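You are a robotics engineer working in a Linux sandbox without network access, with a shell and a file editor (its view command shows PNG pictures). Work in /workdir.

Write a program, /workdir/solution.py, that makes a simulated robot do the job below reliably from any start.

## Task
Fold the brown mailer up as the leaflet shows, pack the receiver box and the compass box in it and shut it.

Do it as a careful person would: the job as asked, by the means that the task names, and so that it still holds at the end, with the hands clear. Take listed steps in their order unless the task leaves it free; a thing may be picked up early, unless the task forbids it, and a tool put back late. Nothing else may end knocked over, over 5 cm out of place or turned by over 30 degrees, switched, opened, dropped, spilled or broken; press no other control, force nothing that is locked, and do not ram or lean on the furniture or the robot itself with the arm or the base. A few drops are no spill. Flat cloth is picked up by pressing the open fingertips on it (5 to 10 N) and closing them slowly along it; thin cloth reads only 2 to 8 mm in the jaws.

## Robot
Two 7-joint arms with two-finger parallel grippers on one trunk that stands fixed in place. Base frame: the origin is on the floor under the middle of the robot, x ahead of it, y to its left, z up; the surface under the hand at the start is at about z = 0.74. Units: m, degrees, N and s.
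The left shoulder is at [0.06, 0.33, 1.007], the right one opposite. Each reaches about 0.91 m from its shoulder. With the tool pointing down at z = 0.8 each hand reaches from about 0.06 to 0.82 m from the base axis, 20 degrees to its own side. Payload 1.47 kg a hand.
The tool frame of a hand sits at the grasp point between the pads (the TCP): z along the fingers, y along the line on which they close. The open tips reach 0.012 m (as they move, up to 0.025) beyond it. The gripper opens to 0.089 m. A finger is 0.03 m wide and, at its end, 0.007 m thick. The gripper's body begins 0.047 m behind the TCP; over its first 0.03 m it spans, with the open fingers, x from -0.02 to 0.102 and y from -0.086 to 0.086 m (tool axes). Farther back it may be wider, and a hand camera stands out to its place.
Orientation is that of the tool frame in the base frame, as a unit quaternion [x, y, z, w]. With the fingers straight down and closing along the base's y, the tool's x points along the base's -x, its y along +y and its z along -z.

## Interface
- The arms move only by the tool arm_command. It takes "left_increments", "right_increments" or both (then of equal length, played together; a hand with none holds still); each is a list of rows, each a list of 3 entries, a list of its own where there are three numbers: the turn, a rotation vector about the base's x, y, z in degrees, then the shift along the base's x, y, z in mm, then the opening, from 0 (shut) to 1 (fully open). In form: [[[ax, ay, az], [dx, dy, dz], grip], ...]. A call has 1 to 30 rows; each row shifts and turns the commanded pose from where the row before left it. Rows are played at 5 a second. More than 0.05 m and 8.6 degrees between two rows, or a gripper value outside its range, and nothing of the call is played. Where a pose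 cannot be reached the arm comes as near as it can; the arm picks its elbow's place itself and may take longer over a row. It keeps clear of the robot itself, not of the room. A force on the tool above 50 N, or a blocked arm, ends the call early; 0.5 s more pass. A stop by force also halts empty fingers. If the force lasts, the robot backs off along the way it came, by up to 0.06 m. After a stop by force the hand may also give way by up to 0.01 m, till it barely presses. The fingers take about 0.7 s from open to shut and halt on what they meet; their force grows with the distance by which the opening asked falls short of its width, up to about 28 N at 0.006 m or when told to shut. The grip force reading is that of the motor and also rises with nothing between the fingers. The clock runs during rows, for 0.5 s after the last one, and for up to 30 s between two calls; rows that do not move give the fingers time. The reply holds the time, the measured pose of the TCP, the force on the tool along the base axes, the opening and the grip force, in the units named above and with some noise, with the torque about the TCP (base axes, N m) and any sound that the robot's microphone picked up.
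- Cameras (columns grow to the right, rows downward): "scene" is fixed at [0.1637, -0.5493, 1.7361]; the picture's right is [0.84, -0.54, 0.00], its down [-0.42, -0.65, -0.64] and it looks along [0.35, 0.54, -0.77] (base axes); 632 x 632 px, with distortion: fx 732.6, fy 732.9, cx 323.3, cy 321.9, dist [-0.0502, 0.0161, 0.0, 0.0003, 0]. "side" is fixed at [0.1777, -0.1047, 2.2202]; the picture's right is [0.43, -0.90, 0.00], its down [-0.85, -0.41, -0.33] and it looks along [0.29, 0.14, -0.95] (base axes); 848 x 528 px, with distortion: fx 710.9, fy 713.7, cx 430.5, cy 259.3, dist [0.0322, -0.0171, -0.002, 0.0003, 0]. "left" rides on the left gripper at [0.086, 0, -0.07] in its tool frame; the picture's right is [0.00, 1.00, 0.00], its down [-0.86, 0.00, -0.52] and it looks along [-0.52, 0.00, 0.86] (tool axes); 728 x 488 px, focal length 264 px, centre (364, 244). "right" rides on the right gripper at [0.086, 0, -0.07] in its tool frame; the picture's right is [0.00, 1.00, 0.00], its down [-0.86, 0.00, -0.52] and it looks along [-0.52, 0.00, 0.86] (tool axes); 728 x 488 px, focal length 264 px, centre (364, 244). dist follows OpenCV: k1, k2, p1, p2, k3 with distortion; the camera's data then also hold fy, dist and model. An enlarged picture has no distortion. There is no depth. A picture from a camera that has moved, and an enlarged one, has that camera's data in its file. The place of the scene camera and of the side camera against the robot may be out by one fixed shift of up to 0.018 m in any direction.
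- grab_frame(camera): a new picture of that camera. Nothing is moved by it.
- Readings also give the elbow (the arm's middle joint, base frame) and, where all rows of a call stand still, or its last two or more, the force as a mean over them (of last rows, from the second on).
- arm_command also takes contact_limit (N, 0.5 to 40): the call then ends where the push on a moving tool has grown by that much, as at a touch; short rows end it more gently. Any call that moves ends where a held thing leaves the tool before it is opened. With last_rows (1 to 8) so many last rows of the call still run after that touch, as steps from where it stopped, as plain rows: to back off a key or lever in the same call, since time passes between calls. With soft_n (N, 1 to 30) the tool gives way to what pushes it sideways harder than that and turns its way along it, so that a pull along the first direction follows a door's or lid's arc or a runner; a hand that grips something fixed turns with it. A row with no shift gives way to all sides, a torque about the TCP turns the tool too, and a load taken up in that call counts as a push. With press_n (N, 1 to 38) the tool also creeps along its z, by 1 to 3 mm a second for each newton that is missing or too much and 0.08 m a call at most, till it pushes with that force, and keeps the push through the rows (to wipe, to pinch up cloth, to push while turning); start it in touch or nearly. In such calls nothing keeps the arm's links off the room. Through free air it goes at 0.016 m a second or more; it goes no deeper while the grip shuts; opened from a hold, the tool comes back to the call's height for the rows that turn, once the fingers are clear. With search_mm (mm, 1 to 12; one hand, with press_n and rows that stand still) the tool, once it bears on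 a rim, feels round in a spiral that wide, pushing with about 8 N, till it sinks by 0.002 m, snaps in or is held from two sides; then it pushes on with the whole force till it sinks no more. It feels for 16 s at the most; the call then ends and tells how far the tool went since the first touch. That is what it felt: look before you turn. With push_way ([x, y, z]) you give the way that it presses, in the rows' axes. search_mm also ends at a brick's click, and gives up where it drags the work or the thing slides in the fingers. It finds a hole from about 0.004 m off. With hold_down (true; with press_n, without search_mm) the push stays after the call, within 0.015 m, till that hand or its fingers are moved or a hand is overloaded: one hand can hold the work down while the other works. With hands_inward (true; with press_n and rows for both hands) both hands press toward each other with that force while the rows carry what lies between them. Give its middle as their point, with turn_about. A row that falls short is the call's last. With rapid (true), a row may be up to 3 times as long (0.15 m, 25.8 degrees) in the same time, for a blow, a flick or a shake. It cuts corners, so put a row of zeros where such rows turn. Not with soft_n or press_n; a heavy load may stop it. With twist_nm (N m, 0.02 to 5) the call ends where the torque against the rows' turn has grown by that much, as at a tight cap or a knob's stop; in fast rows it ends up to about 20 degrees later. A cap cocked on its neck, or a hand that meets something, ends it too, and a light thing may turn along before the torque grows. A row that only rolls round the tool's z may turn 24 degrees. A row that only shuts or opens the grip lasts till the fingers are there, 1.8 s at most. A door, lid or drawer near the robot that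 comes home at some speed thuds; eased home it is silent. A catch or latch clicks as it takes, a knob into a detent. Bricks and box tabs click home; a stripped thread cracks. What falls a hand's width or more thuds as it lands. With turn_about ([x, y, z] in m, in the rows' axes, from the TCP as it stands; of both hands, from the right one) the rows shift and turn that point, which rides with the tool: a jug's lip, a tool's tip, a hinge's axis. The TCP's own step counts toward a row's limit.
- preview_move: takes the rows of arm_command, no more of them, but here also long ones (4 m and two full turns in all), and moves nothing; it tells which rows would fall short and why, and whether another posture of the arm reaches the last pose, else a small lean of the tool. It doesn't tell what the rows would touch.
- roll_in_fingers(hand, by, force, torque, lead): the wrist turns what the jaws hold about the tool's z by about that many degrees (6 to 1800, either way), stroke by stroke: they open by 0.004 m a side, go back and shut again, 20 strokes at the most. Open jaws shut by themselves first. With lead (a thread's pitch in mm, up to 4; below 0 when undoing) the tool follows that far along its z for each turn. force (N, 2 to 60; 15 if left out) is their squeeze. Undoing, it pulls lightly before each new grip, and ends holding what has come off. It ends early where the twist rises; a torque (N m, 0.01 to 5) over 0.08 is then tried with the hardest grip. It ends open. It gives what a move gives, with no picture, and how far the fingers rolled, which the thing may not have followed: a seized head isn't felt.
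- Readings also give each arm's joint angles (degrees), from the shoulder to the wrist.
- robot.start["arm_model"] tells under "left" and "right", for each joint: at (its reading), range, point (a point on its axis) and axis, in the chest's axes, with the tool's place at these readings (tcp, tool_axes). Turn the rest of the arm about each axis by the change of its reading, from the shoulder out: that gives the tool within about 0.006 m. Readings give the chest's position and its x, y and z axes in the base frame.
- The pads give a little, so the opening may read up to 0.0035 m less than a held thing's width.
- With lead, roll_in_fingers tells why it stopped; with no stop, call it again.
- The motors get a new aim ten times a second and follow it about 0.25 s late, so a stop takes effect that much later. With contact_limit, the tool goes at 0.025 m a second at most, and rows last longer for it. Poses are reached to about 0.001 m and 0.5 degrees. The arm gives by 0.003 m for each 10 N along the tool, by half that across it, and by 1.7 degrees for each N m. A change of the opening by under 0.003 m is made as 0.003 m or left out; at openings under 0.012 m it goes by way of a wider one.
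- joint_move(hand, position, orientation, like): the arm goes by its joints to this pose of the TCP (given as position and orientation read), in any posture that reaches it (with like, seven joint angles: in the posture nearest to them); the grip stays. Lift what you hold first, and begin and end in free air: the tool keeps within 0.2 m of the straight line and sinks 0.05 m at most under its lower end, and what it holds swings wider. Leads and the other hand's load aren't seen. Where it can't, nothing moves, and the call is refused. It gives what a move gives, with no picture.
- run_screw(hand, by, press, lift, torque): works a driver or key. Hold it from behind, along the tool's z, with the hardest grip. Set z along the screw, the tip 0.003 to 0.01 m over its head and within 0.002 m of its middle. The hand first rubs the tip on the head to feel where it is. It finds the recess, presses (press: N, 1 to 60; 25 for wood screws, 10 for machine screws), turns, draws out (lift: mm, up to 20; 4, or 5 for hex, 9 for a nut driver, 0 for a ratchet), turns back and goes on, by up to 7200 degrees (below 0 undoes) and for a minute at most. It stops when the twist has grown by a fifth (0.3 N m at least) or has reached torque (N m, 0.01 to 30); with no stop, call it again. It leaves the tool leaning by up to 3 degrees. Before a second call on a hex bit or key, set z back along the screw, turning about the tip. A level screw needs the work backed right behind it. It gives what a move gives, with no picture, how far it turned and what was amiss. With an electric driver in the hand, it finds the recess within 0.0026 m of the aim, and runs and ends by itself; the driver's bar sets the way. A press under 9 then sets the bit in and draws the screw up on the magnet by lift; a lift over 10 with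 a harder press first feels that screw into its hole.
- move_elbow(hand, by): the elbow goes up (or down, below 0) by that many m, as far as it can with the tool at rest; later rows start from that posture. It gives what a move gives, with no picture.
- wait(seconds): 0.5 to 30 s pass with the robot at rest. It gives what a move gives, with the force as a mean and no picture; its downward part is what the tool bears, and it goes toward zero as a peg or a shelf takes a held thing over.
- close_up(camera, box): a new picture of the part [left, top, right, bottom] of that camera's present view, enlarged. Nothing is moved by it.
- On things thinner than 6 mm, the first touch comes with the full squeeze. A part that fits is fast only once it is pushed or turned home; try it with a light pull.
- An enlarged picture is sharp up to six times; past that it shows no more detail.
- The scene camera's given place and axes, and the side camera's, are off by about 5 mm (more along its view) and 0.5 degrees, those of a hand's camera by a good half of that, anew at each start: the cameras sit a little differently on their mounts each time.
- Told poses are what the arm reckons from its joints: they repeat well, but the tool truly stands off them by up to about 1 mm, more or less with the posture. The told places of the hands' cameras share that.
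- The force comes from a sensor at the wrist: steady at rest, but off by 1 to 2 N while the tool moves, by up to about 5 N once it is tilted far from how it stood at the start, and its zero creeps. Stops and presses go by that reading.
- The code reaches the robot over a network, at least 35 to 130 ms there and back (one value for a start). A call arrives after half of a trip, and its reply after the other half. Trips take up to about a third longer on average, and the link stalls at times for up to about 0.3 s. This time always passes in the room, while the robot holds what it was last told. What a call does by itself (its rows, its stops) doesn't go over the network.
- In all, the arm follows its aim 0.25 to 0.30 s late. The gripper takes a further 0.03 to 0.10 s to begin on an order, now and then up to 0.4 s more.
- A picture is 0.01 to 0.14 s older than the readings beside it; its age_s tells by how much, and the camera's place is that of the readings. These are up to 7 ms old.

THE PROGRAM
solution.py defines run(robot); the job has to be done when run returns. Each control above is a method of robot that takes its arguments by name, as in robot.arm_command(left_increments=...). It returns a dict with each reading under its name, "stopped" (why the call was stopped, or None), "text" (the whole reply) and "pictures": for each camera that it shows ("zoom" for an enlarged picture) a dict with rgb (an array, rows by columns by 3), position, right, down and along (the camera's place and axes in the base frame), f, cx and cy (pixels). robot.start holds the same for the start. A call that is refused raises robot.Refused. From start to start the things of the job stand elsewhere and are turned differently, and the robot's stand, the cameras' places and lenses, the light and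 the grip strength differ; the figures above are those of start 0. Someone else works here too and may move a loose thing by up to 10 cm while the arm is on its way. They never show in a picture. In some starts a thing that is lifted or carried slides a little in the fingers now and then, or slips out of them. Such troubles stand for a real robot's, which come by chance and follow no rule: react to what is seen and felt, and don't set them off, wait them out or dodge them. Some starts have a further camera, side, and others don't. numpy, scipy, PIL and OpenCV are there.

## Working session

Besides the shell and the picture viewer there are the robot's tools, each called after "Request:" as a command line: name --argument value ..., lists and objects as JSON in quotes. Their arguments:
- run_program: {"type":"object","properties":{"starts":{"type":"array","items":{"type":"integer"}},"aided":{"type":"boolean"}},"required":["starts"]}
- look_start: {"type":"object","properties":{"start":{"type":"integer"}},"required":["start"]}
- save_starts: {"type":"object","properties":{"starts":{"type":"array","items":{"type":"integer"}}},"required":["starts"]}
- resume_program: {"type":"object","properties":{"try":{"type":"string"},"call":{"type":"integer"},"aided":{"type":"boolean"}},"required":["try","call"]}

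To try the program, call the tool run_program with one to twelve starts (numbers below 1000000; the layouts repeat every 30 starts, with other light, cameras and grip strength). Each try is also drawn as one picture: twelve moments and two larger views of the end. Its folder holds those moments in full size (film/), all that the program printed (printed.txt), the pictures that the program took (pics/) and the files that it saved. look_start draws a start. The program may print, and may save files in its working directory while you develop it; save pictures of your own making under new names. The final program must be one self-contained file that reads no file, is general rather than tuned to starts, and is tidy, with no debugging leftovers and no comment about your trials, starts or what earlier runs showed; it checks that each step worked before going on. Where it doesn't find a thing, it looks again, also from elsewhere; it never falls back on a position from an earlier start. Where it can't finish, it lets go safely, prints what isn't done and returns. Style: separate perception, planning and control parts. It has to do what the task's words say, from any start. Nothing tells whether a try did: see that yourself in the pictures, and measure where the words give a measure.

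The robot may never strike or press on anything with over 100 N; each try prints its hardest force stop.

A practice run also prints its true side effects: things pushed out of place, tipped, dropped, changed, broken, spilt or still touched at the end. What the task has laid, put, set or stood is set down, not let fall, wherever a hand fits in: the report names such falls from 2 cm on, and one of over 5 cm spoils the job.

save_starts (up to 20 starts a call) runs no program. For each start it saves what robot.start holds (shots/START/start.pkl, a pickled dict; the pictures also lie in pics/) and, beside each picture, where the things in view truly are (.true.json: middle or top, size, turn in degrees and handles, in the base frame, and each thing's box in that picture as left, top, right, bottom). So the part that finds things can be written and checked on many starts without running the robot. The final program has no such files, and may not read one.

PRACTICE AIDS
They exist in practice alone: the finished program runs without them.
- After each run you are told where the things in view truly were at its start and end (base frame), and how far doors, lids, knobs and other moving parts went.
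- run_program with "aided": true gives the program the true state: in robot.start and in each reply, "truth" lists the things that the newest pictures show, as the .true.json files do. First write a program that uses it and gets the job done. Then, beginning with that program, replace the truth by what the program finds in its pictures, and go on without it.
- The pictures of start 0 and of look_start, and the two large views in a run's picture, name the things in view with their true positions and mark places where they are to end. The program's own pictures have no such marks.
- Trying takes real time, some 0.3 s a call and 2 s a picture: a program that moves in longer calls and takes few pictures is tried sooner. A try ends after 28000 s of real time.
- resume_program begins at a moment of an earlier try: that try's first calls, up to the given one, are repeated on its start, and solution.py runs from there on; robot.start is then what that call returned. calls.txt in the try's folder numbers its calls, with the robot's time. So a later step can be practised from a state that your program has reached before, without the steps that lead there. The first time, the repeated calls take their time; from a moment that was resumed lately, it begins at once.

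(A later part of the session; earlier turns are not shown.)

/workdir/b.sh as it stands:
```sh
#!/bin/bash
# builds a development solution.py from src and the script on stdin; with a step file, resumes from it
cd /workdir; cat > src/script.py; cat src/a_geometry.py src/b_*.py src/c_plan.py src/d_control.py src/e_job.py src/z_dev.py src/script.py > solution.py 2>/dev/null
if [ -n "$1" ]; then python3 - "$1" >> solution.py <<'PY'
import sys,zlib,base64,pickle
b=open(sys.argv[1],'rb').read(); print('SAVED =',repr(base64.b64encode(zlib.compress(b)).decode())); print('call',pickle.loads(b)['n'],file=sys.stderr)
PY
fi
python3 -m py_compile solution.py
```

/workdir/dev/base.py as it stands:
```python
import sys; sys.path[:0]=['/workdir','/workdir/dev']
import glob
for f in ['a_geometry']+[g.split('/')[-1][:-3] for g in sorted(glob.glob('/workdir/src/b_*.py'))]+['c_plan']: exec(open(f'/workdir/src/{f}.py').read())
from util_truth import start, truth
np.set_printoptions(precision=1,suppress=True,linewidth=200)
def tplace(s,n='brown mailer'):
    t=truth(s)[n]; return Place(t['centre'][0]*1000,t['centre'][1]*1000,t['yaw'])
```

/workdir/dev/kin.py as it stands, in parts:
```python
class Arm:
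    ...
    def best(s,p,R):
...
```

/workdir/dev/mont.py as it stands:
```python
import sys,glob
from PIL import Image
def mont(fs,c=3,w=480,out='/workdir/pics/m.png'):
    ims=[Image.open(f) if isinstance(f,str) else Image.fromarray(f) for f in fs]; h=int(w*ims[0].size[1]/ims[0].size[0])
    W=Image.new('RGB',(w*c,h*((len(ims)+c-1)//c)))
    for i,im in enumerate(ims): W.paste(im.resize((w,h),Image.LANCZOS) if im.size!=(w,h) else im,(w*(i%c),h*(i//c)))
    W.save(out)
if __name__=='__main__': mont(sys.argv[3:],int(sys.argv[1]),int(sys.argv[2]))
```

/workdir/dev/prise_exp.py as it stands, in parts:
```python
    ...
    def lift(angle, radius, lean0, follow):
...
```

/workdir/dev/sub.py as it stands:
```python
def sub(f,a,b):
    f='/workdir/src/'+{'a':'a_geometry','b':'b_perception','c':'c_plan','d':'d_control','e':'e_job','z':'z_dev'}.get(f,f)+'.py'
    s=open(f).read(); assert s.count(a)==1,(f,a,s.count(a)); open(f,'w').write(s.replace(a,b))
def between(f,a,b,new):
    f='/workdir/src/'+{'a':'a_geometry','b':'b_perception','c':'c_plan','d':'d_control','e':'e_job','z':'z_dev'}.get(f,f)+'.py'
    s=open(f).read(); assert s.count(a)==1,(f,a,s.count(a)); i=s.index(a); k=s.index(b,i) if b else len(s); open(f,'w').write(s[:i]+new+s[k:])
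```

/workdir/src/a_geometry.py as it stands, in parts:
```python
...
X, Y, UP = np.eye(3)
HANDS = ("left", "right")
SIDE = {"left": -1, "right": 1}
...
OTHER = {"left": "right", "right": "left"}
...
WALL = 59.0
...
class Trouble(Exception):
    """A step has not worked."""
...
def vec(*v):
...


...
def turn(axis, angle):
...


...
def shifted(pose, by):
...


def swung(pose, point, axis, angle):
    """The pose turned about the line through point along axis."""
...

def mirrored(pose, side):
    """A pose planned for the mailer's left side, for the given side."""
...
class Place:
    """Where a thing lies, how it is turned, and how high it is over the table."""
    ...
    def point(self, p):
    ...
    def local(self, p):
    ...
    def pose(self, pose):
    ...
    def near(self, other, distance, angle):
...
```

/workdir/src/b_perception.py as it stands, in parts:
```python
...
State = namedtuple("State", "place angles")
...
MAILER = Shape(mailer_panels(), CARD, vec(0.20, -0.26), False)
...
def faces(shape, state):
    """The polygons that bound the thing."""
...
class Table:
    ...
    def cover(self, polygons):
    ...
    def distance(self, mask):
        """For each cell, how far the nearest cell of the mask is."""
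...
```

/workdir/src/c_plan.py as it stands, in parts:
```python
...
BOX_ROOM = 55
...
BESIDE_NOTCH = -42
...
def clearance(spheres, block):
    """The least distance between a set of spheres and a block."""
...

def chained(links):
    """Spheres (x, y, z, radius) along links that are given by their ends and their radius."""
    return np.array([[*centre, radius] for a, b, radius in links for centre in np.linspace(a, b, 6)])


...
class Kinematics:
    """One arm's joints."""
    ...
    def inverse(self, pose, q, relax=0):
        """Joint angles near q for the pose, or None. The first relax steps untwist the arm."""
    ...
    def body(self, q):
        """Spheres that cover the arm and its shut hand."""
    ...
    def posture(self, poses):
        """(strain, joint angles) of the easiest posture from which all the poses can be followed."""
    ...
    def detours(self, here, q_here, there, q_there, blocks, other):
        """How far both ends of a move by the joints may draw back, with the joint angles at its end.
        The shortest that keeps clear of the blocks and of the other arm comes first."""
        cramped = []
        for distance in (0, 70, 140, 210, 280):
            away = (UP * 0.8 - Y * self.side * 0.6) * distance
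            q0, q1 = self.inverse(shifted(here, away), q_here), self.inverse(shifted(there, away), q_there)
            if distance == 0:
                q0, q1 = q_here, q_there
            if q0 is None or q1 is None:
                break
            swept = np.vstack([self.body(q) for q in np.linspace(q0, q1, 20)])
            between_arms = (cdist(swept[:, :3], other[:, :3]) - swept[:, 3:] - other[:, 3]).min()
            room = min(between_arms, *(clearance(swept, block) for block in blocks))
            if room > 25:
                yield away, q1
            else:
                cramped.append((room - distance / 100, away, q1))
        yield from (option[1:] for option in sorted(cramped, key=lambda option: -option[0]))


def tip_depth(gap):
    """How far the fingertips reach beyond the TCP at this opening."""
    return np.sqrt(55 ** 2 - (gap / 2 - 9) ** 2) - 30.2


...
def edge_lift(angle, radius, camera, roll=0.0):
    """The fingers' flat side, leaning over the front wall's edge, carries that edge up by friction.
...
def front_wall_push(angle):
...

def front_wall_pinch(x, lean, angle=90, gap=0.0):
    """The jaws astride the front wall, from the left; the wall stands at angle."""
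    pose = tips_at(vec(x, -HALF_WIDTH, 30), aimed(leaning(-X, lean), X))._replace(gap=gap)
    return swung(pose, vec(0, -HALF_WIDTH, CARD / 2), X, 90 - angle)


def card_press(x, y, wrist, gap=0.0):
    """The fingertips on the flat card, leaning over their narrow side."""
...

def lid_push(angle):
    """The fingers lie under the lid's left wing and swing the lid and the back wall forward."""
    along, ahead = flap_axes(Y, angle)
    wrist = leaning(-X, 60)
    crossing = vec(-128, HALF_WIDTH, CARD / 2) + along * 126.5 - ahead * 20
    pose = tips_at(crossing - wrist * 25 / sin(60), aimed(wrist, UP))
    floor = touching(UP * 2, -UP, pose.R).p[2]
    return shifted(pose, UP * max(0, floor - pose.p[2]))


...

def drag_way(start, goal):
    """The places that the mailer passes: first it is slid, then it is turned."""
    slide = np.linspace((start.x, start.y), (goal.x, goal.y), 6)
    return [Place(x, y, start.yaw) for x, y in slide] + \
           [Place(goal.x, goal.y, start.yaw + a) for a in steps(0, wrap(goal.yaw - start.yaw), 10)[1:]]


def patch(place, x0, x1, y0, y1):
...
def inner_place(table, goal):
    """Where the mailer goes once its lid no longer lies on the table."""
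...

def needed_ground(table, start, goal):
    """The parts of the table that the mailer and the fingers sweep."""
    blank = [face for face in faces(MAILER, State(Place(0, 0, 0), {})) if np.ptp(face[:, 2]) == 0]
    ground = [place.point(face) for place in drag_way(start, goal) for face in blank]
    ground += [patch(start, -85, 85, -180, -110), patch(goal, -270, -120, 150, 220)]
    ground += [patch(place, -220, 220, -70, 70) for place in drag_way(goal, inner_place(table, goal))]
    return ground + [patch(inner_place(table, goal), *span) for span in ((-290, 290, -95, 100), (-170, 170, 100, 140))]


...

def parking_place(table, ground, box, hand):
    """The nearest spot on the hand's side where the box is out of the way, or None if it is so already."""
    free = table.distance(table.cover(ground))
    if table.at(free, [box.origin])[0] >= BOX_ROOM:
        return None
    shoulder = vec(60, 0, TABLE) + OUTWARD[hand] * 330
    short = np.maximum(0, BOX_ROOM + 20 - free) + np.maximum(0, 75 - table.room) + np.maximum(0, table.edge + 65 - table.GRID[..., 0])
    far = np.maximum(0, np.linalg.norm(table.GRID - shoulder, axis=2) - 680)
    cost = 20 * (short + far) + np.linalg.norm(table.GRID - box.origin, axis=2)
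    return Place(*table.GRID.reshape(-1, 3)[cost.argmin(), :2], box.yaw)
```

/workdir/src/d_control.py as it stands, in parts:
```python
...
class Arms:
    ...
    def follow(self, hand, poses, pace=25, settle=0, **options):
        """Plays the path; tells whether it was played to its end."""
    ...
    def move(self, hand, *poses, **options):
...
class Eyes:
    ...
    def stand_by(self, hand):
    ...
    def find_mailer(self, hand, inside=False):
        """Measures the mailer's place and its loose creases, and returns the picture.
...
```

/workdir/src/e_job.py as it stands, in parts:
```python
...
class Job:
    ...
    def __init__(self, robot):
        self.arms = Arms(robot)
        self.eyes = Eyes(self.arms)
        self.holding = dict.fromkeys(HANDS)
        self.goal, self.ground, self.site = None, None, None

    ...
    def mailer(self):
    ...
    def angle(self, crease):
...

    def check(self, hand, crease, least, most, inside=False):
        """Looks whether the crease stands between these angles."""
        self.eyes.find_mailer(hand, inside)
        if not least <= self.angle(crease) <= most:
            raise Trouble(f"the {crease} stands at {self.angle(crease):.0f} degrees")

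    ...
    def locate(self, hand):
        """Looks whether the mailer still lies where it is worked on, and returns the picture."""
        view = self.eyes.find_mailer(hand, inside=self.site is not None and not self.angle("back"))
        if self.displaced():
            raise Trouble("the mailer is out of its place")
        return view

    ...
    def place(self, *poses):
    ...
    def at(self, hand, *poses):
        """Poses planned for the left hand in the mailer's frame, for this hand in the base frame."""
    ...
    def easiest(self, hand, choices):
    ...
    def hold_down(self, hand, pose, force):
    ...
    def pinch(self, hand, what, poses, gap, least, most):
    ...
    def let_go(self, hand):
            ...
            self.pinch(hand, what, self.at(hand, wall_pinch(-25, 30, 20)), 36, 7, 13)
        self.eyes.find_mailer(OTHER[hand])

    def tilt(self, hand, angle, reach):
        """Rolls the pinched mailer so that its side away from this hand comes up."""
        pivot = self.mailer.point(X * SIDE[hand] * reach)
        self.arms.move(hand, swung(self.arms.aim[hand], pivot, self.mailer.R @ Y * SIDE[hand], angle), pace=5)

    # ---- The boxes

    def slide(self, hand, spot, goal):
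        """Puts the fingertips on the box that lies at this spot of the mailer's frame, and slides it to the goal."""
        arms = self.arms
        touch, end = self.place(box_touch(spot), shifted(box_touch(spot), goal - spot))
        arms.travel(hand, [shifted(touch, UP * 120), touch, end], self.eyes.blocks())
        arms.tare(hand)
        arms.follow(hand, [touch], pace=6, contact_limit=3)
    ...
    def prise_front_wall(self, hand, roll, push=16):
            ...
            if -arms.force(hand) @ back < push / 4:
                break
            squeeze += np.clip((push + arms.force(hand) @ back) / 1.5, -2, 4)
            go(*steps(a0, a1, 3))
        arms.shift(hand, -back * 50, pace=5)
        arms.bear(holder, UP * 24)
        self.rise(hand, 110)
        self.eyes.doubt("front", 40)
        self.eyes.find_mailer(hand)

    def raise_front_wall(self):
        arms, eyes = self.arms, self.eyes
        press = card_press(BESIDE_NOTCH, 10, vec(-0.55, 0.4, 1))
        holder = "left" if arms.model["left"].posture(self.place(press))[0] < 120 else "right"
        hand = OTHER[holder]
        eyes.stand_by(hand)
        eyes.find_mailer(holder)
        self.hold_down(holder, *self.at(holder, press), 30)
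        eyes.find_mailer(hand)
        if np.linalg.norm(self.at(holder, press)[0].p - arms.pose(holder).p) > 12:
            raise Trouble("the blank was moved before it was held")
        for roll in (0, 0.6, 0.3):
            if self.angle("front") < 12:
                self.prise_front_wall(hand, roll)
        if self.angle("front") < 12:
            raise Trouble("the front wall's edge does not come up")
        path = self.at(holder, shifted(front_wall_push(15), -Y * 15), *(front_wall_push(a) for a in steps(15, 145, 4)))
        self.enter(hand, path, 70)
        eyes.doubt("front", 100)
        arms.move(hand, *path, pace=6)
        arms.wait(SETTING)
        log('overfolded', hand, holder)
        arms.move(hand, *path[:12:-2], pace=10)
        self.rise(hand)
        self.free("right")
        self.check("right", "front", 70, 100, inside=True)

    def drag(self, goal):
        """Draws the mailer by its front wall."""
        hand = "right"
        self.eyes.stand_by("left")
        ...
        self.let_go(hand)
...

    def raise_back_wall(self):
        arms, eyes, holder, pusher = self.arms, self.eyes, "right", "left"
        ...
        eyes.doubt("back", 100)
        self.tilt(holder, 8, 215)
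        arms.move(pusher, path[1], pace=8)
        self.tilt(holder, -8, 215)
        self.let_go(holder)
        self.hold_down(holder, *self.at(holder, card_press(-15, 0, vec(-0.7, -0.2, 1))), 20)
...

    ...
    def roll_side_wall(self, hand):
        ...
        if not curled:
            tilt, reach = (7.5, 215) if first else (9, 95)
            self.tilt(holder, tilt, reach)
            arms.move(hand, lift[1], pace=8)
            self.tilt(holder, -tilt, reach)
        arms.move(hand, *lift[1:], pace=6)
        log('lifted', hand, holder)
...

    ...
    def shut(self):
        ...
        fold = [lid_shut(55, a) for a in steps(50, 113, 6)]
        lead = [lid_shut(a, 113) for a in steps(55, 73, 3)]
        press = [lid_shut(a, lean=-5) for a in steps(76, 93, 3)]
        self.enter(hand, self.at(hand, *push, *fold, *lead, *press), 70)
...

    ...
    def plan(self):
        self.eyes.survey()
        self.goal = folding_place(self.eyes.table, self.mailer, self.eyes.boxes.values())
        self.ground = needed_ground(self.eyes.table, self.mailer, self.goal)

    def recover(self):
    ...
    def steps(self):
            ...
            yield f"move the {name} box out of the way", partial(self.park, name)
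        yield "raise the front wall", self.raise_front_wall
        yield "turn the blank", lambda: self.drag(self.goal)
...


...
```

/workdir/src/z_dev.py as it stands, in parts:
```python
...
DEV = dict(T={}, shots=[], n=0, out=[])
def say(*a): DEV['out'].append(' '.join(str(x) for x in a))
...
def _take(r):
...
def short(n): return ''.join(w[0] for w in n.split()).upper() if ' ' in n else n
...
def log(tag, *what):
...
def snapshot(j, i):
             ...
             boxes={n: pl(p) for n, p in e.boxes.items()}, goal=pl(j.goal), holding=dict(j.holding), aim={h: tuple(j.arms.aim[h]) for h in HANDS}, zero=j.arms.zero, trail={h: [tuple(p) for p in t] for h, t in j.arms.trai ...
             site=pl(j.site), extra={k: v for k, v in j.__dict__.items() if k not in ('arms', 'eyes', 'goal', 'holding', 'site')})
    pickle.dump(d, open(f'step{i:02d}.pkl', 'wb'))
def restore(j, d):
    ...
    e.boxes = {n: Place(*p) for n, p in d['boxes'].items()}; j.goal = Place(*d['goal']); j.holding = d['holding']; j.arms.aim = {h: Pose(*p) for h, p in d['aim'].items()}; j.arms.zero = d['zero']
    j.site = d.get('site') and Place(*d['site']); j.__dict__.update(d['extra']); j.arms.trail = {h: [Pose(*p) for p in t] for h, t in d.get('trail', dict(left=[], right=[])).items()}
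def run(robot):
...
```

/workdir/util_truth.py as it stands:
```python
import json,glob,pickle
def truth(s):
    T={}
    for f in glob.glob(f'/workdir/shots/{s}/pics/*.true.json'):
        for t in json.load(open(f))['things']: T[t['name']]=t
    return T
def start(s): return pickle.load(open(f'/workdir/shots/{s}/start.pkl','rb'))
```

View /workdir/pics/m.png

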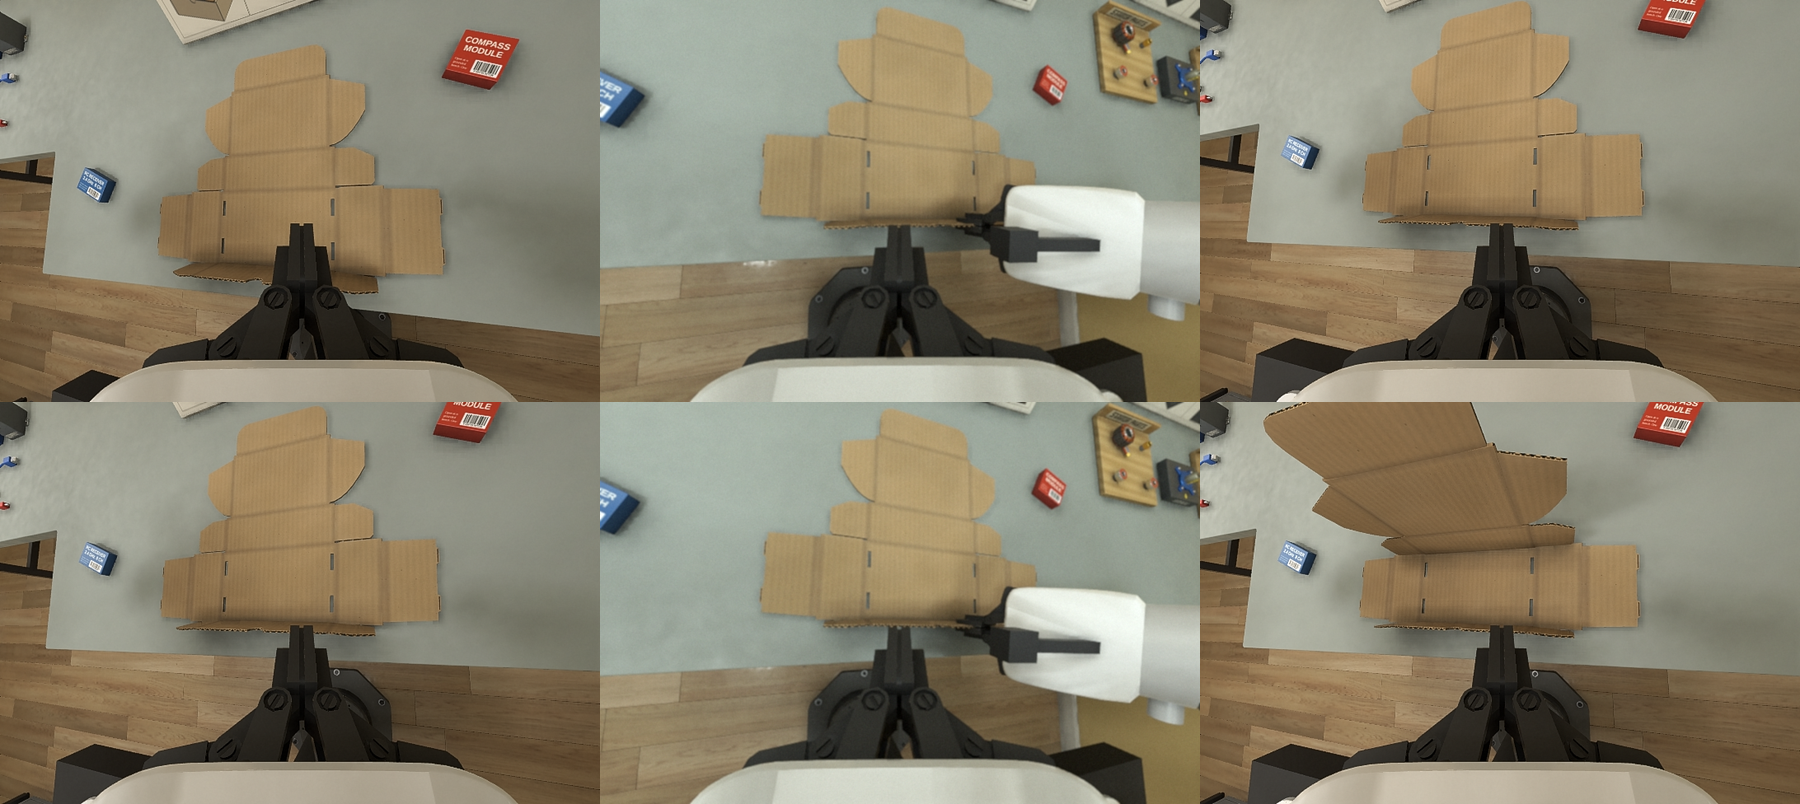

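```bash
cd /workdir; cat > dev/back_replay.py <<'E'
def script(j, first):
    arms, eyes, pusher, holder = j.arms, j.eyes, 'left', 'right'
    p0, now = shifted(lid_push(10), -X * 50), arms.pose(pusher)
    R = now.R @ p0.R.T; yaw = np.degrees(np.arctan2(R[1, 0], R[0, 0])); o = now.p - turn(UP, yaw) @ p0.p
    eyes.mailer = State(Place(o[0], o[1], yaw), {})
    arms.aim[holder] = arms.aim[holder]._replace(gap=0.0)
    say('== 99', o, yaw, p0.p, lid_push(10).p); 
    def rep(t):
        log(t, pusher, holder)
        _take(arms.robot.grab_frame(camera='scene')); _take(arms.robot.grab_frame(camera='left'))
        say('     ', *(f"{short(n)} {j.mailer.local(np.array(DEV['T'][n]['centre'])*1000)}" for n in ('left lid wing', 'right lid wing', 'left inner wall', 'right inner wall', 'lid', 'front wall') if n in DEV['T']))
    rep('start')
    j.tilt(holder, 8, 215); rep('tilted')
    arms.move(pusher, *j.at(pusher, lid_push(10)), pace=8); rep('under')
    j.tilt(holder, -8, 215); rep('back')
E
cat dev/back_replay.py | ./b.sh
```

```text
(no output)
```

Request:
resume_program --try "runs/065_start56" --call 120 --aided true

```text
start 56: the program ran to its end; ended at 268 s after 11 calls; force stops 0; side effects: dx mailer front is still touched; dx mailer left dust is still touched; picture: runs/069_start56/film.png
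truly, at the start (base frame, m): brown mailer middle [0.522, 0.103, 0.741], turned -87.0 degrees; receiver box middle [0.565, 0.381, 0.748], turned -115.0 degrees; brown mailer inside top [0.526, 0.103, 0.743], turned -87.0 degrees; compass box middle [0.6, -0.261, 0.748], turned -117.0 degrees; brown mailer left front ear middle [0.433, 0.214, 0.741], turned to -0.0 degrees (shut 90.0, open 0.0); brown mailer right inner wall middle [0.531, -0.085, 0.741], turned to 0.0 degrees (shut 90.0, open 0.0); brown mailer left wall top middle [0.515, 0.259, 0.741], turned to 0.0 degrees (shut 90.0, open 0.0); brown mailer left outer wall middle [0.517, 0.226, 0.741], turned to -0.0 degrees (shut 90.0, open 0.0); brown mailer left inner wall middle [0.514, 0.291, 0.741], turned to 0.0 degrees (shut 90.0, open 0.0); brown mailer right wall top middle [0.53, -0.053, 0.741], turned to 0.0 degrees (shut 90.0, open 0.0); brown mailer front wall middle [0.437, 0.099, 0.741], turned to 0.0 degrees (shut 90.0, open 0.0); brown mailer right back ear middle [0.612, -0.008, 0.741], turned to 0.0 degrees (shut 90.0, open 0.0); brown mailer right outer wall middle [0.528, -0.02, 0.741], turned to -0.0 degrees (shut 90.0, open 0.0); brown mailer left back ear middle [0.602, 0.222, 0.741], turned to 0.0 degrees (shut 90.0, open 0.0); brown mailer right lid wing middle [0.698, 0.007, 0.741], turned to 0.0 degrees (shut 90.0, open 0.0); ball bearing middle [0.745, -0.455, 0.763], turned -90.0 degrees
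truly, at the end (base frame, m): brown mailer middle [0.494, -0.005, 0.742], turned -92.0 degrees; receiver box middle [0.565, 0.381, 0.748], turned -115.0 degrees; brown mailer inside top [0.498, -0.005, 0.743], turned -92.0 degrees; compass box middle [0.688, -0.264, 0.748], turned -117.0 degrees; brown mailer left lid wing middle [0.669, 0.093, 0.741], turned to -0.0 degrees (shut 90.0, open 0.0); brown mailer front wall middle [0.434, -0.003, 0.77], turned to 82.1 degrees (shut 90.0, open 0.0); brown mailer right front ear middle [0.428, -0.118, 0.769], turned to -5.0 degrees (shut 90.0, open 0.0); brown mailer left back ear middle [0.583, 0.107, 0.742], turned to 0.4 degrees (shut 90.0, open 0.0); brown mailer right outer wall middle [0.49, -0.128, 0.742], turned to 0.2 degrees (shut 90.0, open 0.0); brown mailer lid middle [0.665, -0.011, 0.742], turned to 0.2 degrees (shut 90.0, open 0.0); brown mailer right wall top middle [0.489, -0.161, 0.742], turned to 0.6 degrees (shut 90.0, open 0.0); brown mailer tuck flap middle [0.745, -0.014, 0.742], turned to 0.1 degrees (shut 90.0, open 0.0); brown mailer back wall middle [0.58, -0.008, 0.742], turned to -0.3 degrees (shut 90.0, open 0.0); brown mailer right inner wall middle [0.488, -0.193, 0.743], turned to 0.4 degrees (shut 90.0, open 0.0); brown mailer left front ear middle [0.435, 0.111, 0.769], turned to -5.0 degrees (shut 90.0, open 0.0); brown mailer left outer wall middle [0.498, 0.118, 0.742], turned to 0.4 degrees (shut 90.0, open 0.0)
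truly, parts that move: brown mailer left front ear turns from 90 (shut) to 0 (open) degrees: -0 at the start, -16.3 to -0 on the way, -5 at the end; brown mailer right inner wall turns from 90 (shut) to 0 (open) degrees: 0 at the start, 0 to 0.4 on the way, 0.4 at the end; brown mailer left wall top turns from 90 (shut) to 0 (open) degrees: 0 at the start, 0 to 0.1 on the way, 0.1 at the end; brown mailer left outer wall turns from 90 (shut) to 0 (open) degrees: -0 at the start, -0 to 0.4 on the way, 0.4 at the end; brown mailer left inner wall turns from 90 (shut) to 0 (open) degrees: 0 at the start, 0 to 0.1 on the way, 0.1 at the end; brown mailer right wall top turns from 90 (shut) to 0 (open) degrees: 0 at the start, 0 to 0.7 on the way, 0.6 at the end; brown mailer front wall turns from 90 (shut) to 0 (open) degrees: 0 at the start, 0 to 142.2 on the way, 82.1 at the end; brown mailer right back ear turns from 90 (shut) to 0 (open) degrees: 0 at the start, 0 to 0.3 on the way, 0.3 at the end
real 25 s, cpu 1
```

```bash
cd /workdir; cat runs/069*/log.txt | sed 's/  */ /g; s/\[ /[/g'; python3 dev/mont.py 4 480 runs/069*/pics/*left.png
```

```text
== 99 [486.6 -0.9 740.4] -90.2213566952738 [-173.8 184.6 26.4] [-123.8 184.6 26.4]
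[0 t262] start |l e[0. 0. 0.] F[0. -0.1 -0.1] g0.0/0 |r e[0. 0. 0.] F[-0.5 -1.2 0. ] g2.7/0 | FW=83 LFE=-5 RFE=-5 | off [0.1 -1.6 2. ] 0 tilt 0
 LLW [-103.6 170. 2. ] RIW [188.1 -1.9 2. ] lid [0.4 168.4 2. ] FW [-0.7 -61.6 31. ]
[1 t264] tilted |l e[-0.1 -0.3 0. ] F[-0.1 -0.2 0.1] g0.0/0 |r e[1. 0. 0.2] F[-1. -1.4 -0.4] g4.5/0 | FW=80 LFE=-5 RFE=-5 | off [7.1 2.4 3. ] 0 tilt 1
 LLW [-90.6 176.1 2. ] LIW [-178.9 6.7 2. ] RIW [197.1 -1.8 3. ] lid [5.4 173.4 2. ] FW [8.3 -57.5 33. ]
[2 t266] under |l e[-2.5 1.4 1.6] F[-3.7 1. 2.8] g0.0/0 |r e[1.3 -0.3 -0.6] F[1.5 -3.2 -0.2] g3.3/0 | FW=82 LFE=-5 RFE=-5 | off [11.1 3.5 2. ] -3 tilt 1
 LLW [-84.6 178.1 2. ] LIW [-178.9 6.7 2. ] RIW [199.1 -4.8 4. ] lid [18.4 173.5 2. ] FW [9.3 -56.5 32. ]
[3 t268] back |l e[0.1 -0.3 1.5] F[-0.8 0.6 3.1] g0.0/0 |r e[0.8 4.7 16.1] F[7.9 -7.4 29. ] g3.3/0 | FW=82 LFE=-5 RFE=-5 | off [4.1 7.4 2. ] -2 tilt 0
 LLW [-94.6 182.1 1. ] LIW [-178.9 6.7 2. ] RIW [192.1 2.2 3. ] lid [9.4 178.5 2. ] FW [2.3 -52.6 30. ]
```

View /workdir/pics/m.png

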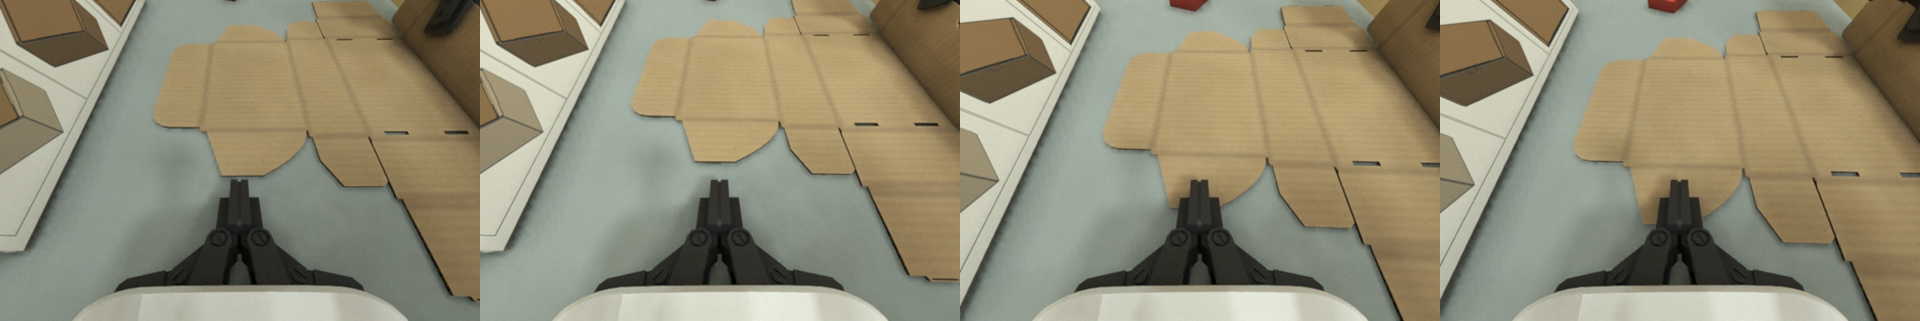

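```bash
cd /workdir; python3 - <<'E'
exec(open('dev/sub.py').read())
sub('e','steps(55, 73, 3)','steps(55, 71, 3)')
sub('e','steps(76, 93, 3)','steps(75, 93, 3)')
sub('c','''def chained(links):''','''def separation(a, b):
    """The least distance between two sets of spheres."""
    return (cdist(a[:, :3], b[:, :3]) - a[:, 3:] - b[:, 3]).min()


def chained(links):''')
sub('c','''            between_arms = (cdist(swept[:, :3], other[:, :3]) - swept[:, 3:] - other[:, 3]).min()
            room = min(between_arms, *(clearance(swept, block) for block in blocks))
''','''            room = min(separation(swept, other), *(clearance(swept, block) for block in blocks))
''')
sub('c','''def tip_depth(gap):''','''def shared_strain(models, ways):
    """How hard it is on the two arms to follow their ways at the same time."""
    strains, postures = zip(*(model.posture(way) for model, way in zip(models, ways)))
    if max(strains) == np.inf:
        return np.inf
    return max(strains) + 3 * max(0, 25 - separation(*(model.body(q) for model, q in zip(models, postures))))


def tip_depth(gap):''')
sub('c','''def lid_push(angle):''','''def blank_press():
    """The fingertips on the base, across the crease from where the front wall is raised."""
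    return card_press(BESIDE_NOTCH, 10, vec(-0.55, 0.4, 1))


def lid_push(angle):''')
sub('e','''    def raise_front_wall(self):
        arms, eyes = self.arms, self.eyes
        press = card_press(BESIDE_NOTCH, 10, vec(-0.55, 0.4, 1))
        holder = "left" if arms.model["left"].posture(self.place(press))[0] < 120 else "right"
        hand = OTHER[holder]
        eyes.stand_by(hand)
        eyes.find_mailer(holder)
        self.hold_down(holder, *self.at(holder, press), 30)
        eyes.find_mailer(hand)
        if np.linalg.norm(self.at(holder, press)[0].p - arms.pose(holder).p) > 12:
''','''    def blank_holder(self):
        """The hand that had better hold the blank down while the other raises the front wall."""
        def cost(holder):
            models = self.arms.model[holder], self.arms.model[OTHER[holder]]
            return 40 * self.turns[holder] + min(
                shared_strain(models, (self.at(holder, blank_press()), self.at(holder, edge_lift(0, WALL, camera)))) for camera in (X, -X))
        holder = min(HANDS, key=cost)
        self.turns[holder] += 1
        return holder

    def raise_front_wall(self):
        arms, eyes, holder = self.arms, self.eyes, self.blank_holder()
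        hand = OTHER[holder]
        eyes.stand_by(hand)
        eyes.find_mailer(holder)
        self.hold_down(holder, *self.at(holder, blank_press()), 30)
        eyes.find_mailer(hand)
        if np.linalg.norm(self.at(holder, blank_press())[0].p - arms.pose(holder).p) > 12:
''')
sub('e','''        self.holding = dict.fromkeys(HANDS)
''','''        self.holding, self.turns = dict.fromkeys(HANDS), dict.fromkeys(HANDS, 0)
''')
between('e','    def tilt(self, hand, angle, reach):','    # ---- The boxes','''    def slip_under(self, hand, pose, angle, reach):
        """The other hand rolls the pinched mailer about a line at reach from its middle, so that this hand gets under a flap."""
        arms, holder = self.arms, OTHER[hand]
        level, side = arms.aim[holder], SIDE[holder]
        arms.move(holder, swung(level, self.mailer.point(X * side * reach), self.mailer.R @ Y * side, angle), pace=5)
        log('tilted', holder)
        arms.move(hand, pose, pace=8)
        log('under', hand)
        if not arms.follow(holder, [level], pace=5, contact_limit=15):
            raise Trouble("the mailer has slid in the fingers")
        log('level', holder, hand)

''')
sub('e','''        self.tilt(holder, 8, 215)
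        arms.move(pusher, path[1], pace=8)
        self.tilt(holder, -8, 215)
''','''        self.slip_under(pusher, path[1], 8, 215)
''')
sub('e','''            tilt, reach = (7.5, 215) if first else (9, 95)
            self.tilt(holder, tilt, reach)
            arms.move(hand, lift[1], pace=8)
            self.tilt(holder, -tilt, reach)
''','''            self.slip_under(hand, lift[1], *((7.5, 215) if first else (9, 95)))
''')
E
cat > dev/roles.py <<'E'
import sys; sys.path[:0]=['/workdir/dev']
from base import *
from multiprocessing import Pool
st=start(0); model={h:Kinematics(st,h) for h in HANDS}
def one(p):
    P=Place(*p); best=None
    for holder in HANDS:
        hand=OTHER[holder]; at=lambda *ps:[P.pose(mirrored(p,SIDE[holder])) for p in ps]
        c=min(shared_strain((model[holder],model[hand]),(at(blank_press()),at(edge_lift(0,WALL,cam)))) for cam in (X,-X))
        if best is None or c<best[0]: best=c,holder,hand,at
    c,holder,hand,_=best; at=lambda *ps:[P.pose(mirrored(p,SIDE[holder])) for p in ps]
    f=lambda h,poses,up: model[h].posture([shifted(poses[0],UP*up),*poses[::3],poses[-1]])[0]
    s1=f(holder,at(blank_press()),100); s2=min(f(hand,at(shifted(edge_lift(0,WALL+8,cam),UP*10),edge_lift(20,WALL,cam),edge_lift(52,WALL,cam)),100) for cam in (X,-X))
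    s3=f(hand,at(shifted(front_wall_push(15),-Y*15),*(front_wall_push(a) for a in steps(15,145,13))),70)
    return p,holder,c,s1,s2,s3
L=[(lambda p:(p.x,p.y,p.yaw))(tplace(k)) for k in range(30)]
rng=np.random.default_rng(0)
G=[(round(rng.uniform(440,640)),round(rng.uniform(-170,170)),round(rng.uniform(-130,45))) for _ in range(200)]
with Pool(4) as pool: R=pool.map(one,L+G)
for i,(p,h,*s) in enumerate(R):
    if (i<30 and h=='right') or max(s)>100: print(i,np.round(p),h,np.round(s))
E
nproc; time python3 dev/roles.py
```

```text
2
2 [466.  52. -82.] right [25. 24. 11. 42.]
11 [ 607.    4. -120.] right [34. 33. 19. 83.]
28 [ 548.  -45. -112.] right [30. 30. 16. 56.]
46 [457 113   8] left [112. 107.  11.  42.]
48 [ 507 -119  -51] left [ 43.  43.  18. 111.]
61 [613 164  38] left [46. 55. 65. inf]
78 [ 521  139 -122] right [ 40.  40.  18. 131.]
101 [ 585 -140  -61] left [ 37.  37.  18. 103.]
110 [477 157  10] left [127. 136.  11.  41.]
112 [ 571  141 -119] right [ 37.  37.  17. 125.]
126 [ 554 -138  -62] left [ 37.  37.  18. 151.]
133 [ 510 -112  -61] left [ 38.  38.  19. 127.]
137 [ 537  136 -115] right [37. 37. 18. inf]
155 [ 585 -142  -68] left [ 35.  34.  18. 130.]
196 [ 526  117 -116] right [ 37.  37.  18. 138.]
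199 [634 135  38] left [49. 56. 73. inf]
204 [ 469 -165  -54] left [ 44.  44.  23. 105.]
218 [ 464 -144  -37] left [ 49.  56.  18. 114.]
real	3m44.921s
user	7m25.487s
sys	0m0.225s
```

```bash
cd /workdir; python3 - <<'E'
exec(open('dev/sub.py').read())
between('c','def shared_strain(models, ways):','def tip_depth(gap):','')
sub('c','''def front_wall_pinch(x, lean''','''def front_wall_way():
    """The fingers swing the front wall up and overfold it."""
    return [shifted(front_wall_push(15), -Y * 15), *(front_wall_push(a) for a in steps(15, 145, 4))]


def front_wall_pinch(x, lean''')
sub('c','''def drag_way(start, goal):''','''def raising_strain(models, place, holder):
    """How hard it is on the arms to raise the front wall of a blank at this place while this hand holds it down."""
    def effort(hand, *poses):
        poses = [place.pose(mirrored(pose, SIDE[holder])) for pose in poses]
        strain, q = models[hand].posture([shifted(poses[0], UP * 100), *poses])
        return strain, q is not None and [models[hand].body(models[hand].inverse(pose, q)) for pose in (shifted(poses[0], UP * 100), poses[0])]
    return effort


def drag_way(start, goal):''')
between('c','def raising_strain(models, place, holder):','def drag_way(start, goal):','''def raising_strain(models, place, holder):
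    """How hard it is on the arms to raise the front wall of a blank at this place while this hand holds it down."""
    def at(*poses):
        return [place.pose(mirrored(pose, SIDE[holder])) for pose in poses]
    holding, working = models[holder], models[OTHER[holder]]
    held, q_held = holding.posture(at(blank_press()))
    if q_held is None:
        return np.inf
    lifts = [at(shifted(edge_lift(0, WALL, camera), UP * 110), edge_lift(52, WALL, camera)) for camera in (X, -X)]
    lifted, q = min(map(working.posture, lifts), key=lambda posture: posture[0])
    if q is None:
        return np.inf
    cramped = max(0, 25 - separation(holding.body(q_held), working.body(q)))
    return max(held, lifted, working.posture(at(*front_wall_way()[::3]))[0]) + 3 * cramped


''')
between('c','def needed_ground(table, start, goal):','def parking_place(','''def crowding(table, places):
    """By how much the blank at these places comes too near to what stands on the table."""
    outline = np.vstack([np.c_[panel.outline, np.zeros(len(panel.outline))] for panel in MAILER.panels.values()])
    return max(0, 24 - table.at(table.room, np.vstack([place.point(outline) for place in places])).min())


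def blank_ground(start, goal):
    """The parts of the table that the blank passes over."""
    blank = [face for face in faces(MAILER, State(Place(0, 0, 0), {})) if np.ptp(face[:, 2]) == 0]
    return [place.point(face) for place in drag_way(start, goal) for face in blank]


def needed_ground(table, start, goal):
    """The parts of the table that the mailer and the fingers sweep, from the front wall's raising on."""
    ground = blank_ground(start, goal) + [patch(start, -85, 85, -180, -110), patch(goal, -270, -120, 150, 220)]
    ground += [patch(place, -220, 220, -70, 70) for place in drag_way(goal, inner_place(table, goal))]
    return ground + [patch(inner_place(table, goal), *span) for span in ((-290, 290, -95, 100), (-170, 170, 100, 140))]


def raising_place(table, models, start):
    """The nearest place toward the middle at which the arms can raise the front wall with ease."""
    for share in steps(0, 1, 0.25):
        place = Place(start.x - share * max(0, start.x - 550), start.y * (1 - share), start.yaw)
        if not (share and crowding(table, [place])) and any(raising_strain(models, place, holder) < 90 for holder in HANDS):
            return place
    return start


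def folding_place(table, start, boxes):
    """Where to lay the blank: front wall toward the robot, clear of what is on the table."""
    def cost(goal):
        free = table.distance(table.cover(needed_ground(table, start, goal)))
        in_the_way = sum(table.at(free, [box.origin])[0] < BOX_ROOM for box in boxes)
        off_middle = abs(goal.y) + 0.4 * abs(goal.x - 490) + max(0, table.edge + 90 - goal.x)
        return 40 * crowding(table, drag_way(start, goal)[2:]) + 60 * in_the_way + off_middle
    return min((Place(table.edge + x, y, -90) for x in (58, 70, 85, 100, 120) for y in range(-75, 76, 25)), key=cost)


''')
between('e','    def blank_holder(self):','    def raise_front_wall(self):','')
sub('e','''        arms, eyes, holder = self.arms, self.eyes, self.blank_holder()
        hand = OTHER[holder]
        eyes.stand_by(hand)
        eyes.find_mailer(holder)
''','''        arms, eyes = self.arms, self.eyes
        holder = min(HANDS, key=lambda each: raising_strain(arms.model, self.mailer, each) + 40 * self.turns[each])
        hand = OTHER[holder]
        self.turns[holder] += 1
        eyes.stand_by(hand)
        self.locate(holder)
''')
sub('e','''self.at(holder, shifted(front_wall_push(15), -Y * 15), *(front_wall_push(a) for a in steps(15, 145, 4)))''','self.at(holder, *front_wall_way())')
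between('e','    def drag(self, goal):','    def raise_back_wall(self):','''    def slide_blank(self, hand, places):
        """Slides the blank by two fingertips on its base."""
        path = self.easiest(hand, [[place.pose(card_press(0, 30, UP + lean * Y, 76)) for place in places] for lean in (-0.1, 0.1)])
        self.hold_down(hand, path[0], 10)
        sunk = self.arms.aim[hand].p - path[0].p
        self.arms.move(hand, *(shifted(pose, sunk) for pose in path), pace=8)

    def draw_by_wall(self, hand, places):
        grasp = front_wall_pinch(-30, 0, 83)
        flipped = swung(grasp, grasp.p, grasp.R[:, 2], 180)
        path = self.easiest(hand, [[place.pose(pose) for place in places] for pose in (grasp, flipped)])
        self.pinch(hand, "handle", path, 50, 1.5, 5)
        self.arms.move(hand, *path, pace=15)

    def drag(self, goal):
        """Moves the mailer to this place, by its front wall if that stands."""
        if not self.mailer.near(goal, 2, 2):
            standing = self.angle("front") > 60
            hand = "right" if standing or self.mailer.y < 0 else "left"
            self.eyes.stand_by(OTHER[hand])
            (self.draw_by_wall if standing else self.slide_blank)(hand, drag_way(self.mailer, goal))
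            self.eyes.mailer, self.site = self.eyes.mailer._replace(place=goal), goal
            self.let_go(hand)
            self.locate(hand)
        self.site = goal

''')
sub('e','''        view = self.eyes.find_mailer(hand, inside=self.site is not None and not self.angle("back"))
''','''        view = self.eyes.find_mailer(hand)
''')
sub('e','''    def check(self, hand, crease, least, most, inside=False):''','''    def check(self, hand, crease, least, most):''')
sub('e','self.eyes.find_mailer(hand, inside)','self.eyes.find_mailer(hand)')
sub('e','''        self.goal = folding_place(self.eyes.table, self.mailer, self.eyes.boxes.values())
        self.ground = needed_ground(self.eyes.table, self.mailer, self.goal)
''','''        table = self.eyes.table
        self.start = raising_place(table, self.arms.model, self.mailer)
        self.goal = folding_place(table, self.start, self.eyes.boxes.values())
        self.ground = blank_ground(self.mailer, self.start) + needed_ground(table, self.start, self.goal)
''')
sub('e','self.goal, self.ground, self.site = None, None, None','self.start = self.goal = self.site = self.ground = None')
sub('e','''        yield "raise the front wall"''','''        yield "slide the blank within reach", lambda: self.drag(self.start)
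        yield "raise the front wall"''')
E
grep -n "inside" src/e_job.py src/d_control.py; grep -n "find_mailer" src/e_job.py
```

```text
src/e_job.py:211:            spot = spot_inside(self.locate(hand), BOXES[name], self.mailer)
src/e_job.py:281:        self.check("right", "front", 70, 100, inside=True)
src/e_job.py:502:            self.eyes.find_mailer("right", inside=not self.angle("back"))
src/d_control.py:241:    def find_mailer(self, hand, inside=False):
src/d_control.py:243:        With inside, the look is from behind the front wall."""
src/d_control.py:246:            origin = self.mailer.place.origin + back * inside * max(0, 10 - (eye * mirror) @ back)
30:        self.eyes.find_mailer(hand)
39:        view = self.eyes.find_mailer(hand)
115:        self.eyes.find_mailer(OTHER[hand])
254:        self.eyes.find_mailer(hand)
264:        eyes.find_mailer(hand)
361:        self.eyes.find_mailer(OTHER[hand])
502:            self.eyes.find_mailer("right", inside=not self.angle("back"))
```

```bash
cd /workdir; python3 - <<'E'
exec(open('dev/sub.py').read())
sub('e','''    def check(self, hand, crease, least, most):
        """Looks whether the crease stands between these angles."""
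        self.eyes.find_mailer(hand)''','''    def check(self, hand, crease, least, most, inside=False):
        """Looks whether the crease stands between these angles."""
        self.eyes.find_mailer(hand, inside)''')
sub('e','''        view = self.eyes.find_mailer(hand)
''','''        view = self.eyes.find_mailer(hand, inside=self.angle("front") > 60 and not self.angle("back"))
''')
sub('z',"site=pl(j.site), extra={k: v for k, v in j.__dict__.items() if k not in ('arms', 'eyes', 'goal', 'holding', 'site')})","site=pl(j.site), start=pl(j.start), extra={k: v for k, v in j.__dict__.items() if k not in ('arms', 'eyes', 'goal', 'holding', 'site', 'start')})")
sub('z',"j.site = d.get('site') and Place(*d['site']);","j.site = d.get('site') and Place(*d['site']); j.start = d.get('start') and Place(*d['start']);")
E
cat > dev/roles.py <<'E'
import sys; sys.path[:0]=['/workdir/dev']
from base import *
from multiprocessing import Pool
import time
st=start(0); model={h:Kinematics(st,h) for h in HANDS}
def crowding(*a): return 0
def one(p):
    P=Place(*p); t=time.time()
    s0=[raising_strain(model,P,h) for h in HANDS]; t=time.time()-t
    Q=P if min(s0)<90 else raising_place(None,model,P)
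    s1=s0 if Q is P else [raising_strain(model,Q,h) for h in HANDS]
    hand='right' if P.y<0 else 'left'; sl=0
    if Q is not P: sl=min(model[hand].posture([place.pose(card_press(0,30,UP+lean*Y,76)) for place in drag_way(P,Q)])[0] for lean in (-.1,.1))
    grasp=front_wall_pinch(-30,0,83); fl=swung(grasp,grasp.p,grasp.R[:,2],180)
    d=min(model['right'].posture([pl.pose(g) for pl in drag_way(Q,Place(490,0,-90))])[0] for g in (grasp,fl))
    return p,s0,(Q.x,Q.y),s1,sl,d,t
L=[(lambda p:(p.x,p.y,p.yaw))(tplace(k)) for k in range(30)]
rng=np.random.default_rng(0)
G=[(round(rng.uniform(440,640)),round(rng.uniform(-170,170)),round(rng.uniform(-130,45))) for _ in range(200)]
with Pool(2) as pool: R=pool.map(one,L+G)
for i,(p,s0,q,s1,sl,d,t) in enumerate(R):
    if (i<30 and s0[1]<s0[0]+20) or min(s0)>=90 or d>90: print(i,np.round(p),np.round(s0),'->',np.round(q),np.round(s1),'slide',np.round(sl),'drag',np.round(d),f'{t:.1f}s')
E
time python3 dev/roles.py
```

```text
multiprocessing.pool.RemoteTraceback: 
"""
Traceback (most recent call last):
  File "/workdir/dev/roles.py", line 10, in one
    Q=P if min(s0)<90 else raising_place(None,model,P)
                           ~~~~~~~~~~~~~^^^^^^^^^^^^^^
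  File "<string>", line 424, in raising_place
  File "<string>", line 404, in crowding
AttributeError: 'NoneType' object has no attribute 'at'
"""

The above exception was the direct cause of the following exception:

Traceback (most recent call last):
  File "/workdir/dev/roles.py", line 20, in <module>
    with Pool(2) as pool: R=pool.map(one,L+G)
                            ~~~~~~~~^^^^^^^^^
AttributeError: 'NoneType' object has no attribute 'at'

real	2m14.838s
user	4m24.316s
sys	0m0.184s
```

```bash
cd /workdir; sed -i 's/^def crowding(\*a): return 0/import base; base.crowding=lambda *a: 0/' dev/roles.py; time python3 dev/roles.py
```

```text
2 [466.  52. -82.] [44. 42.] -> [466.  52.] [44. 42.] slide 0 drag 12.0 1.8s
5 [442.  70. -89.] [41. 42.] -> [442.  70.] [41. 42.] slide 0 drag 11.0 1.3s
10 [ 451.   -1. -102.] [40. 45.] -> [451.  -1.] [40. 45.] slide 0 drag 11.0 2.3s
11 [ 607.    4. -120.] [inf 55.] -> [607.   4.] [inf 55.] slide 0 drag 15.0 1.3s
15 [ 496.   76. -115.] [180.  52.] -> [496.  76.] [180.  52.] slide 0 drag 11.0 1.5s
21 [ 512.   37. -112.] [120.  48.] -> [512.  37.] [120.  48.] slide 0 drag 12.0 1.3s
26 [522. 103. -87.] [41. 45.] -> [522. 103.] [41. 45.] slide 0 drag 11.0 1.3s
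28 [ 548.  -45. -112.] [39. 55.] -> [548. -45.] [39. 55.] slide 0 drag 14.0 1.3s
33 [ 627  107 -130] [inf 57.] -> [627. 107.] [inf 57.] slide 0 drag inf 1.5s
46 [457 113   8] [112.  inf] -> [457.  85.] [70. inf] slide 13.0 drag 48.0 0.8s
47 [ 488  128 -120] [260. 144.] -> [488.  96.] [233.  69.] slide 1.0 drag 12.0 1.6s
60 [ 625  159 -127] [inf 52.] -> [625. 159.] [inf 52.] slide 0 drag inf 0.8s
61 [613 164  38] [inf inf] -> [597. 123.] [46. inf] slide 8.0 drag 40.0 0.9s
67 [ 446   75 -127] [249. 141.] -> [446.  56.] [235.  83.] slide 1.0 drag 13.0 1.9s
110 [477 157  10] [127.  inf] -> [477.  78.] [65. inf] slide 14.0 drag 47.0 1.4s
183 [ 615  134 -122] [inf 60.] -> [615. 134.] [inf 60.] slide 0 drag inf 1.2s
199 [634 135  38] [inf inf] -> [613. 101.] [63. inf] slide 8.0 drag 47.0 0.9s
208 [ 470 -102  -54] [131. 275.] -> [470. -51.] [ 71. 234.] slide 2.0 drag 20.0 1.8s
219 [ 473  104 -126] [278. 119.] -> [473.  52.] [236.  73.] slide 2.0 drag 13.0 1.4s
real	3m32.049s
user	6m50.264s
sys	0m0.200s
```

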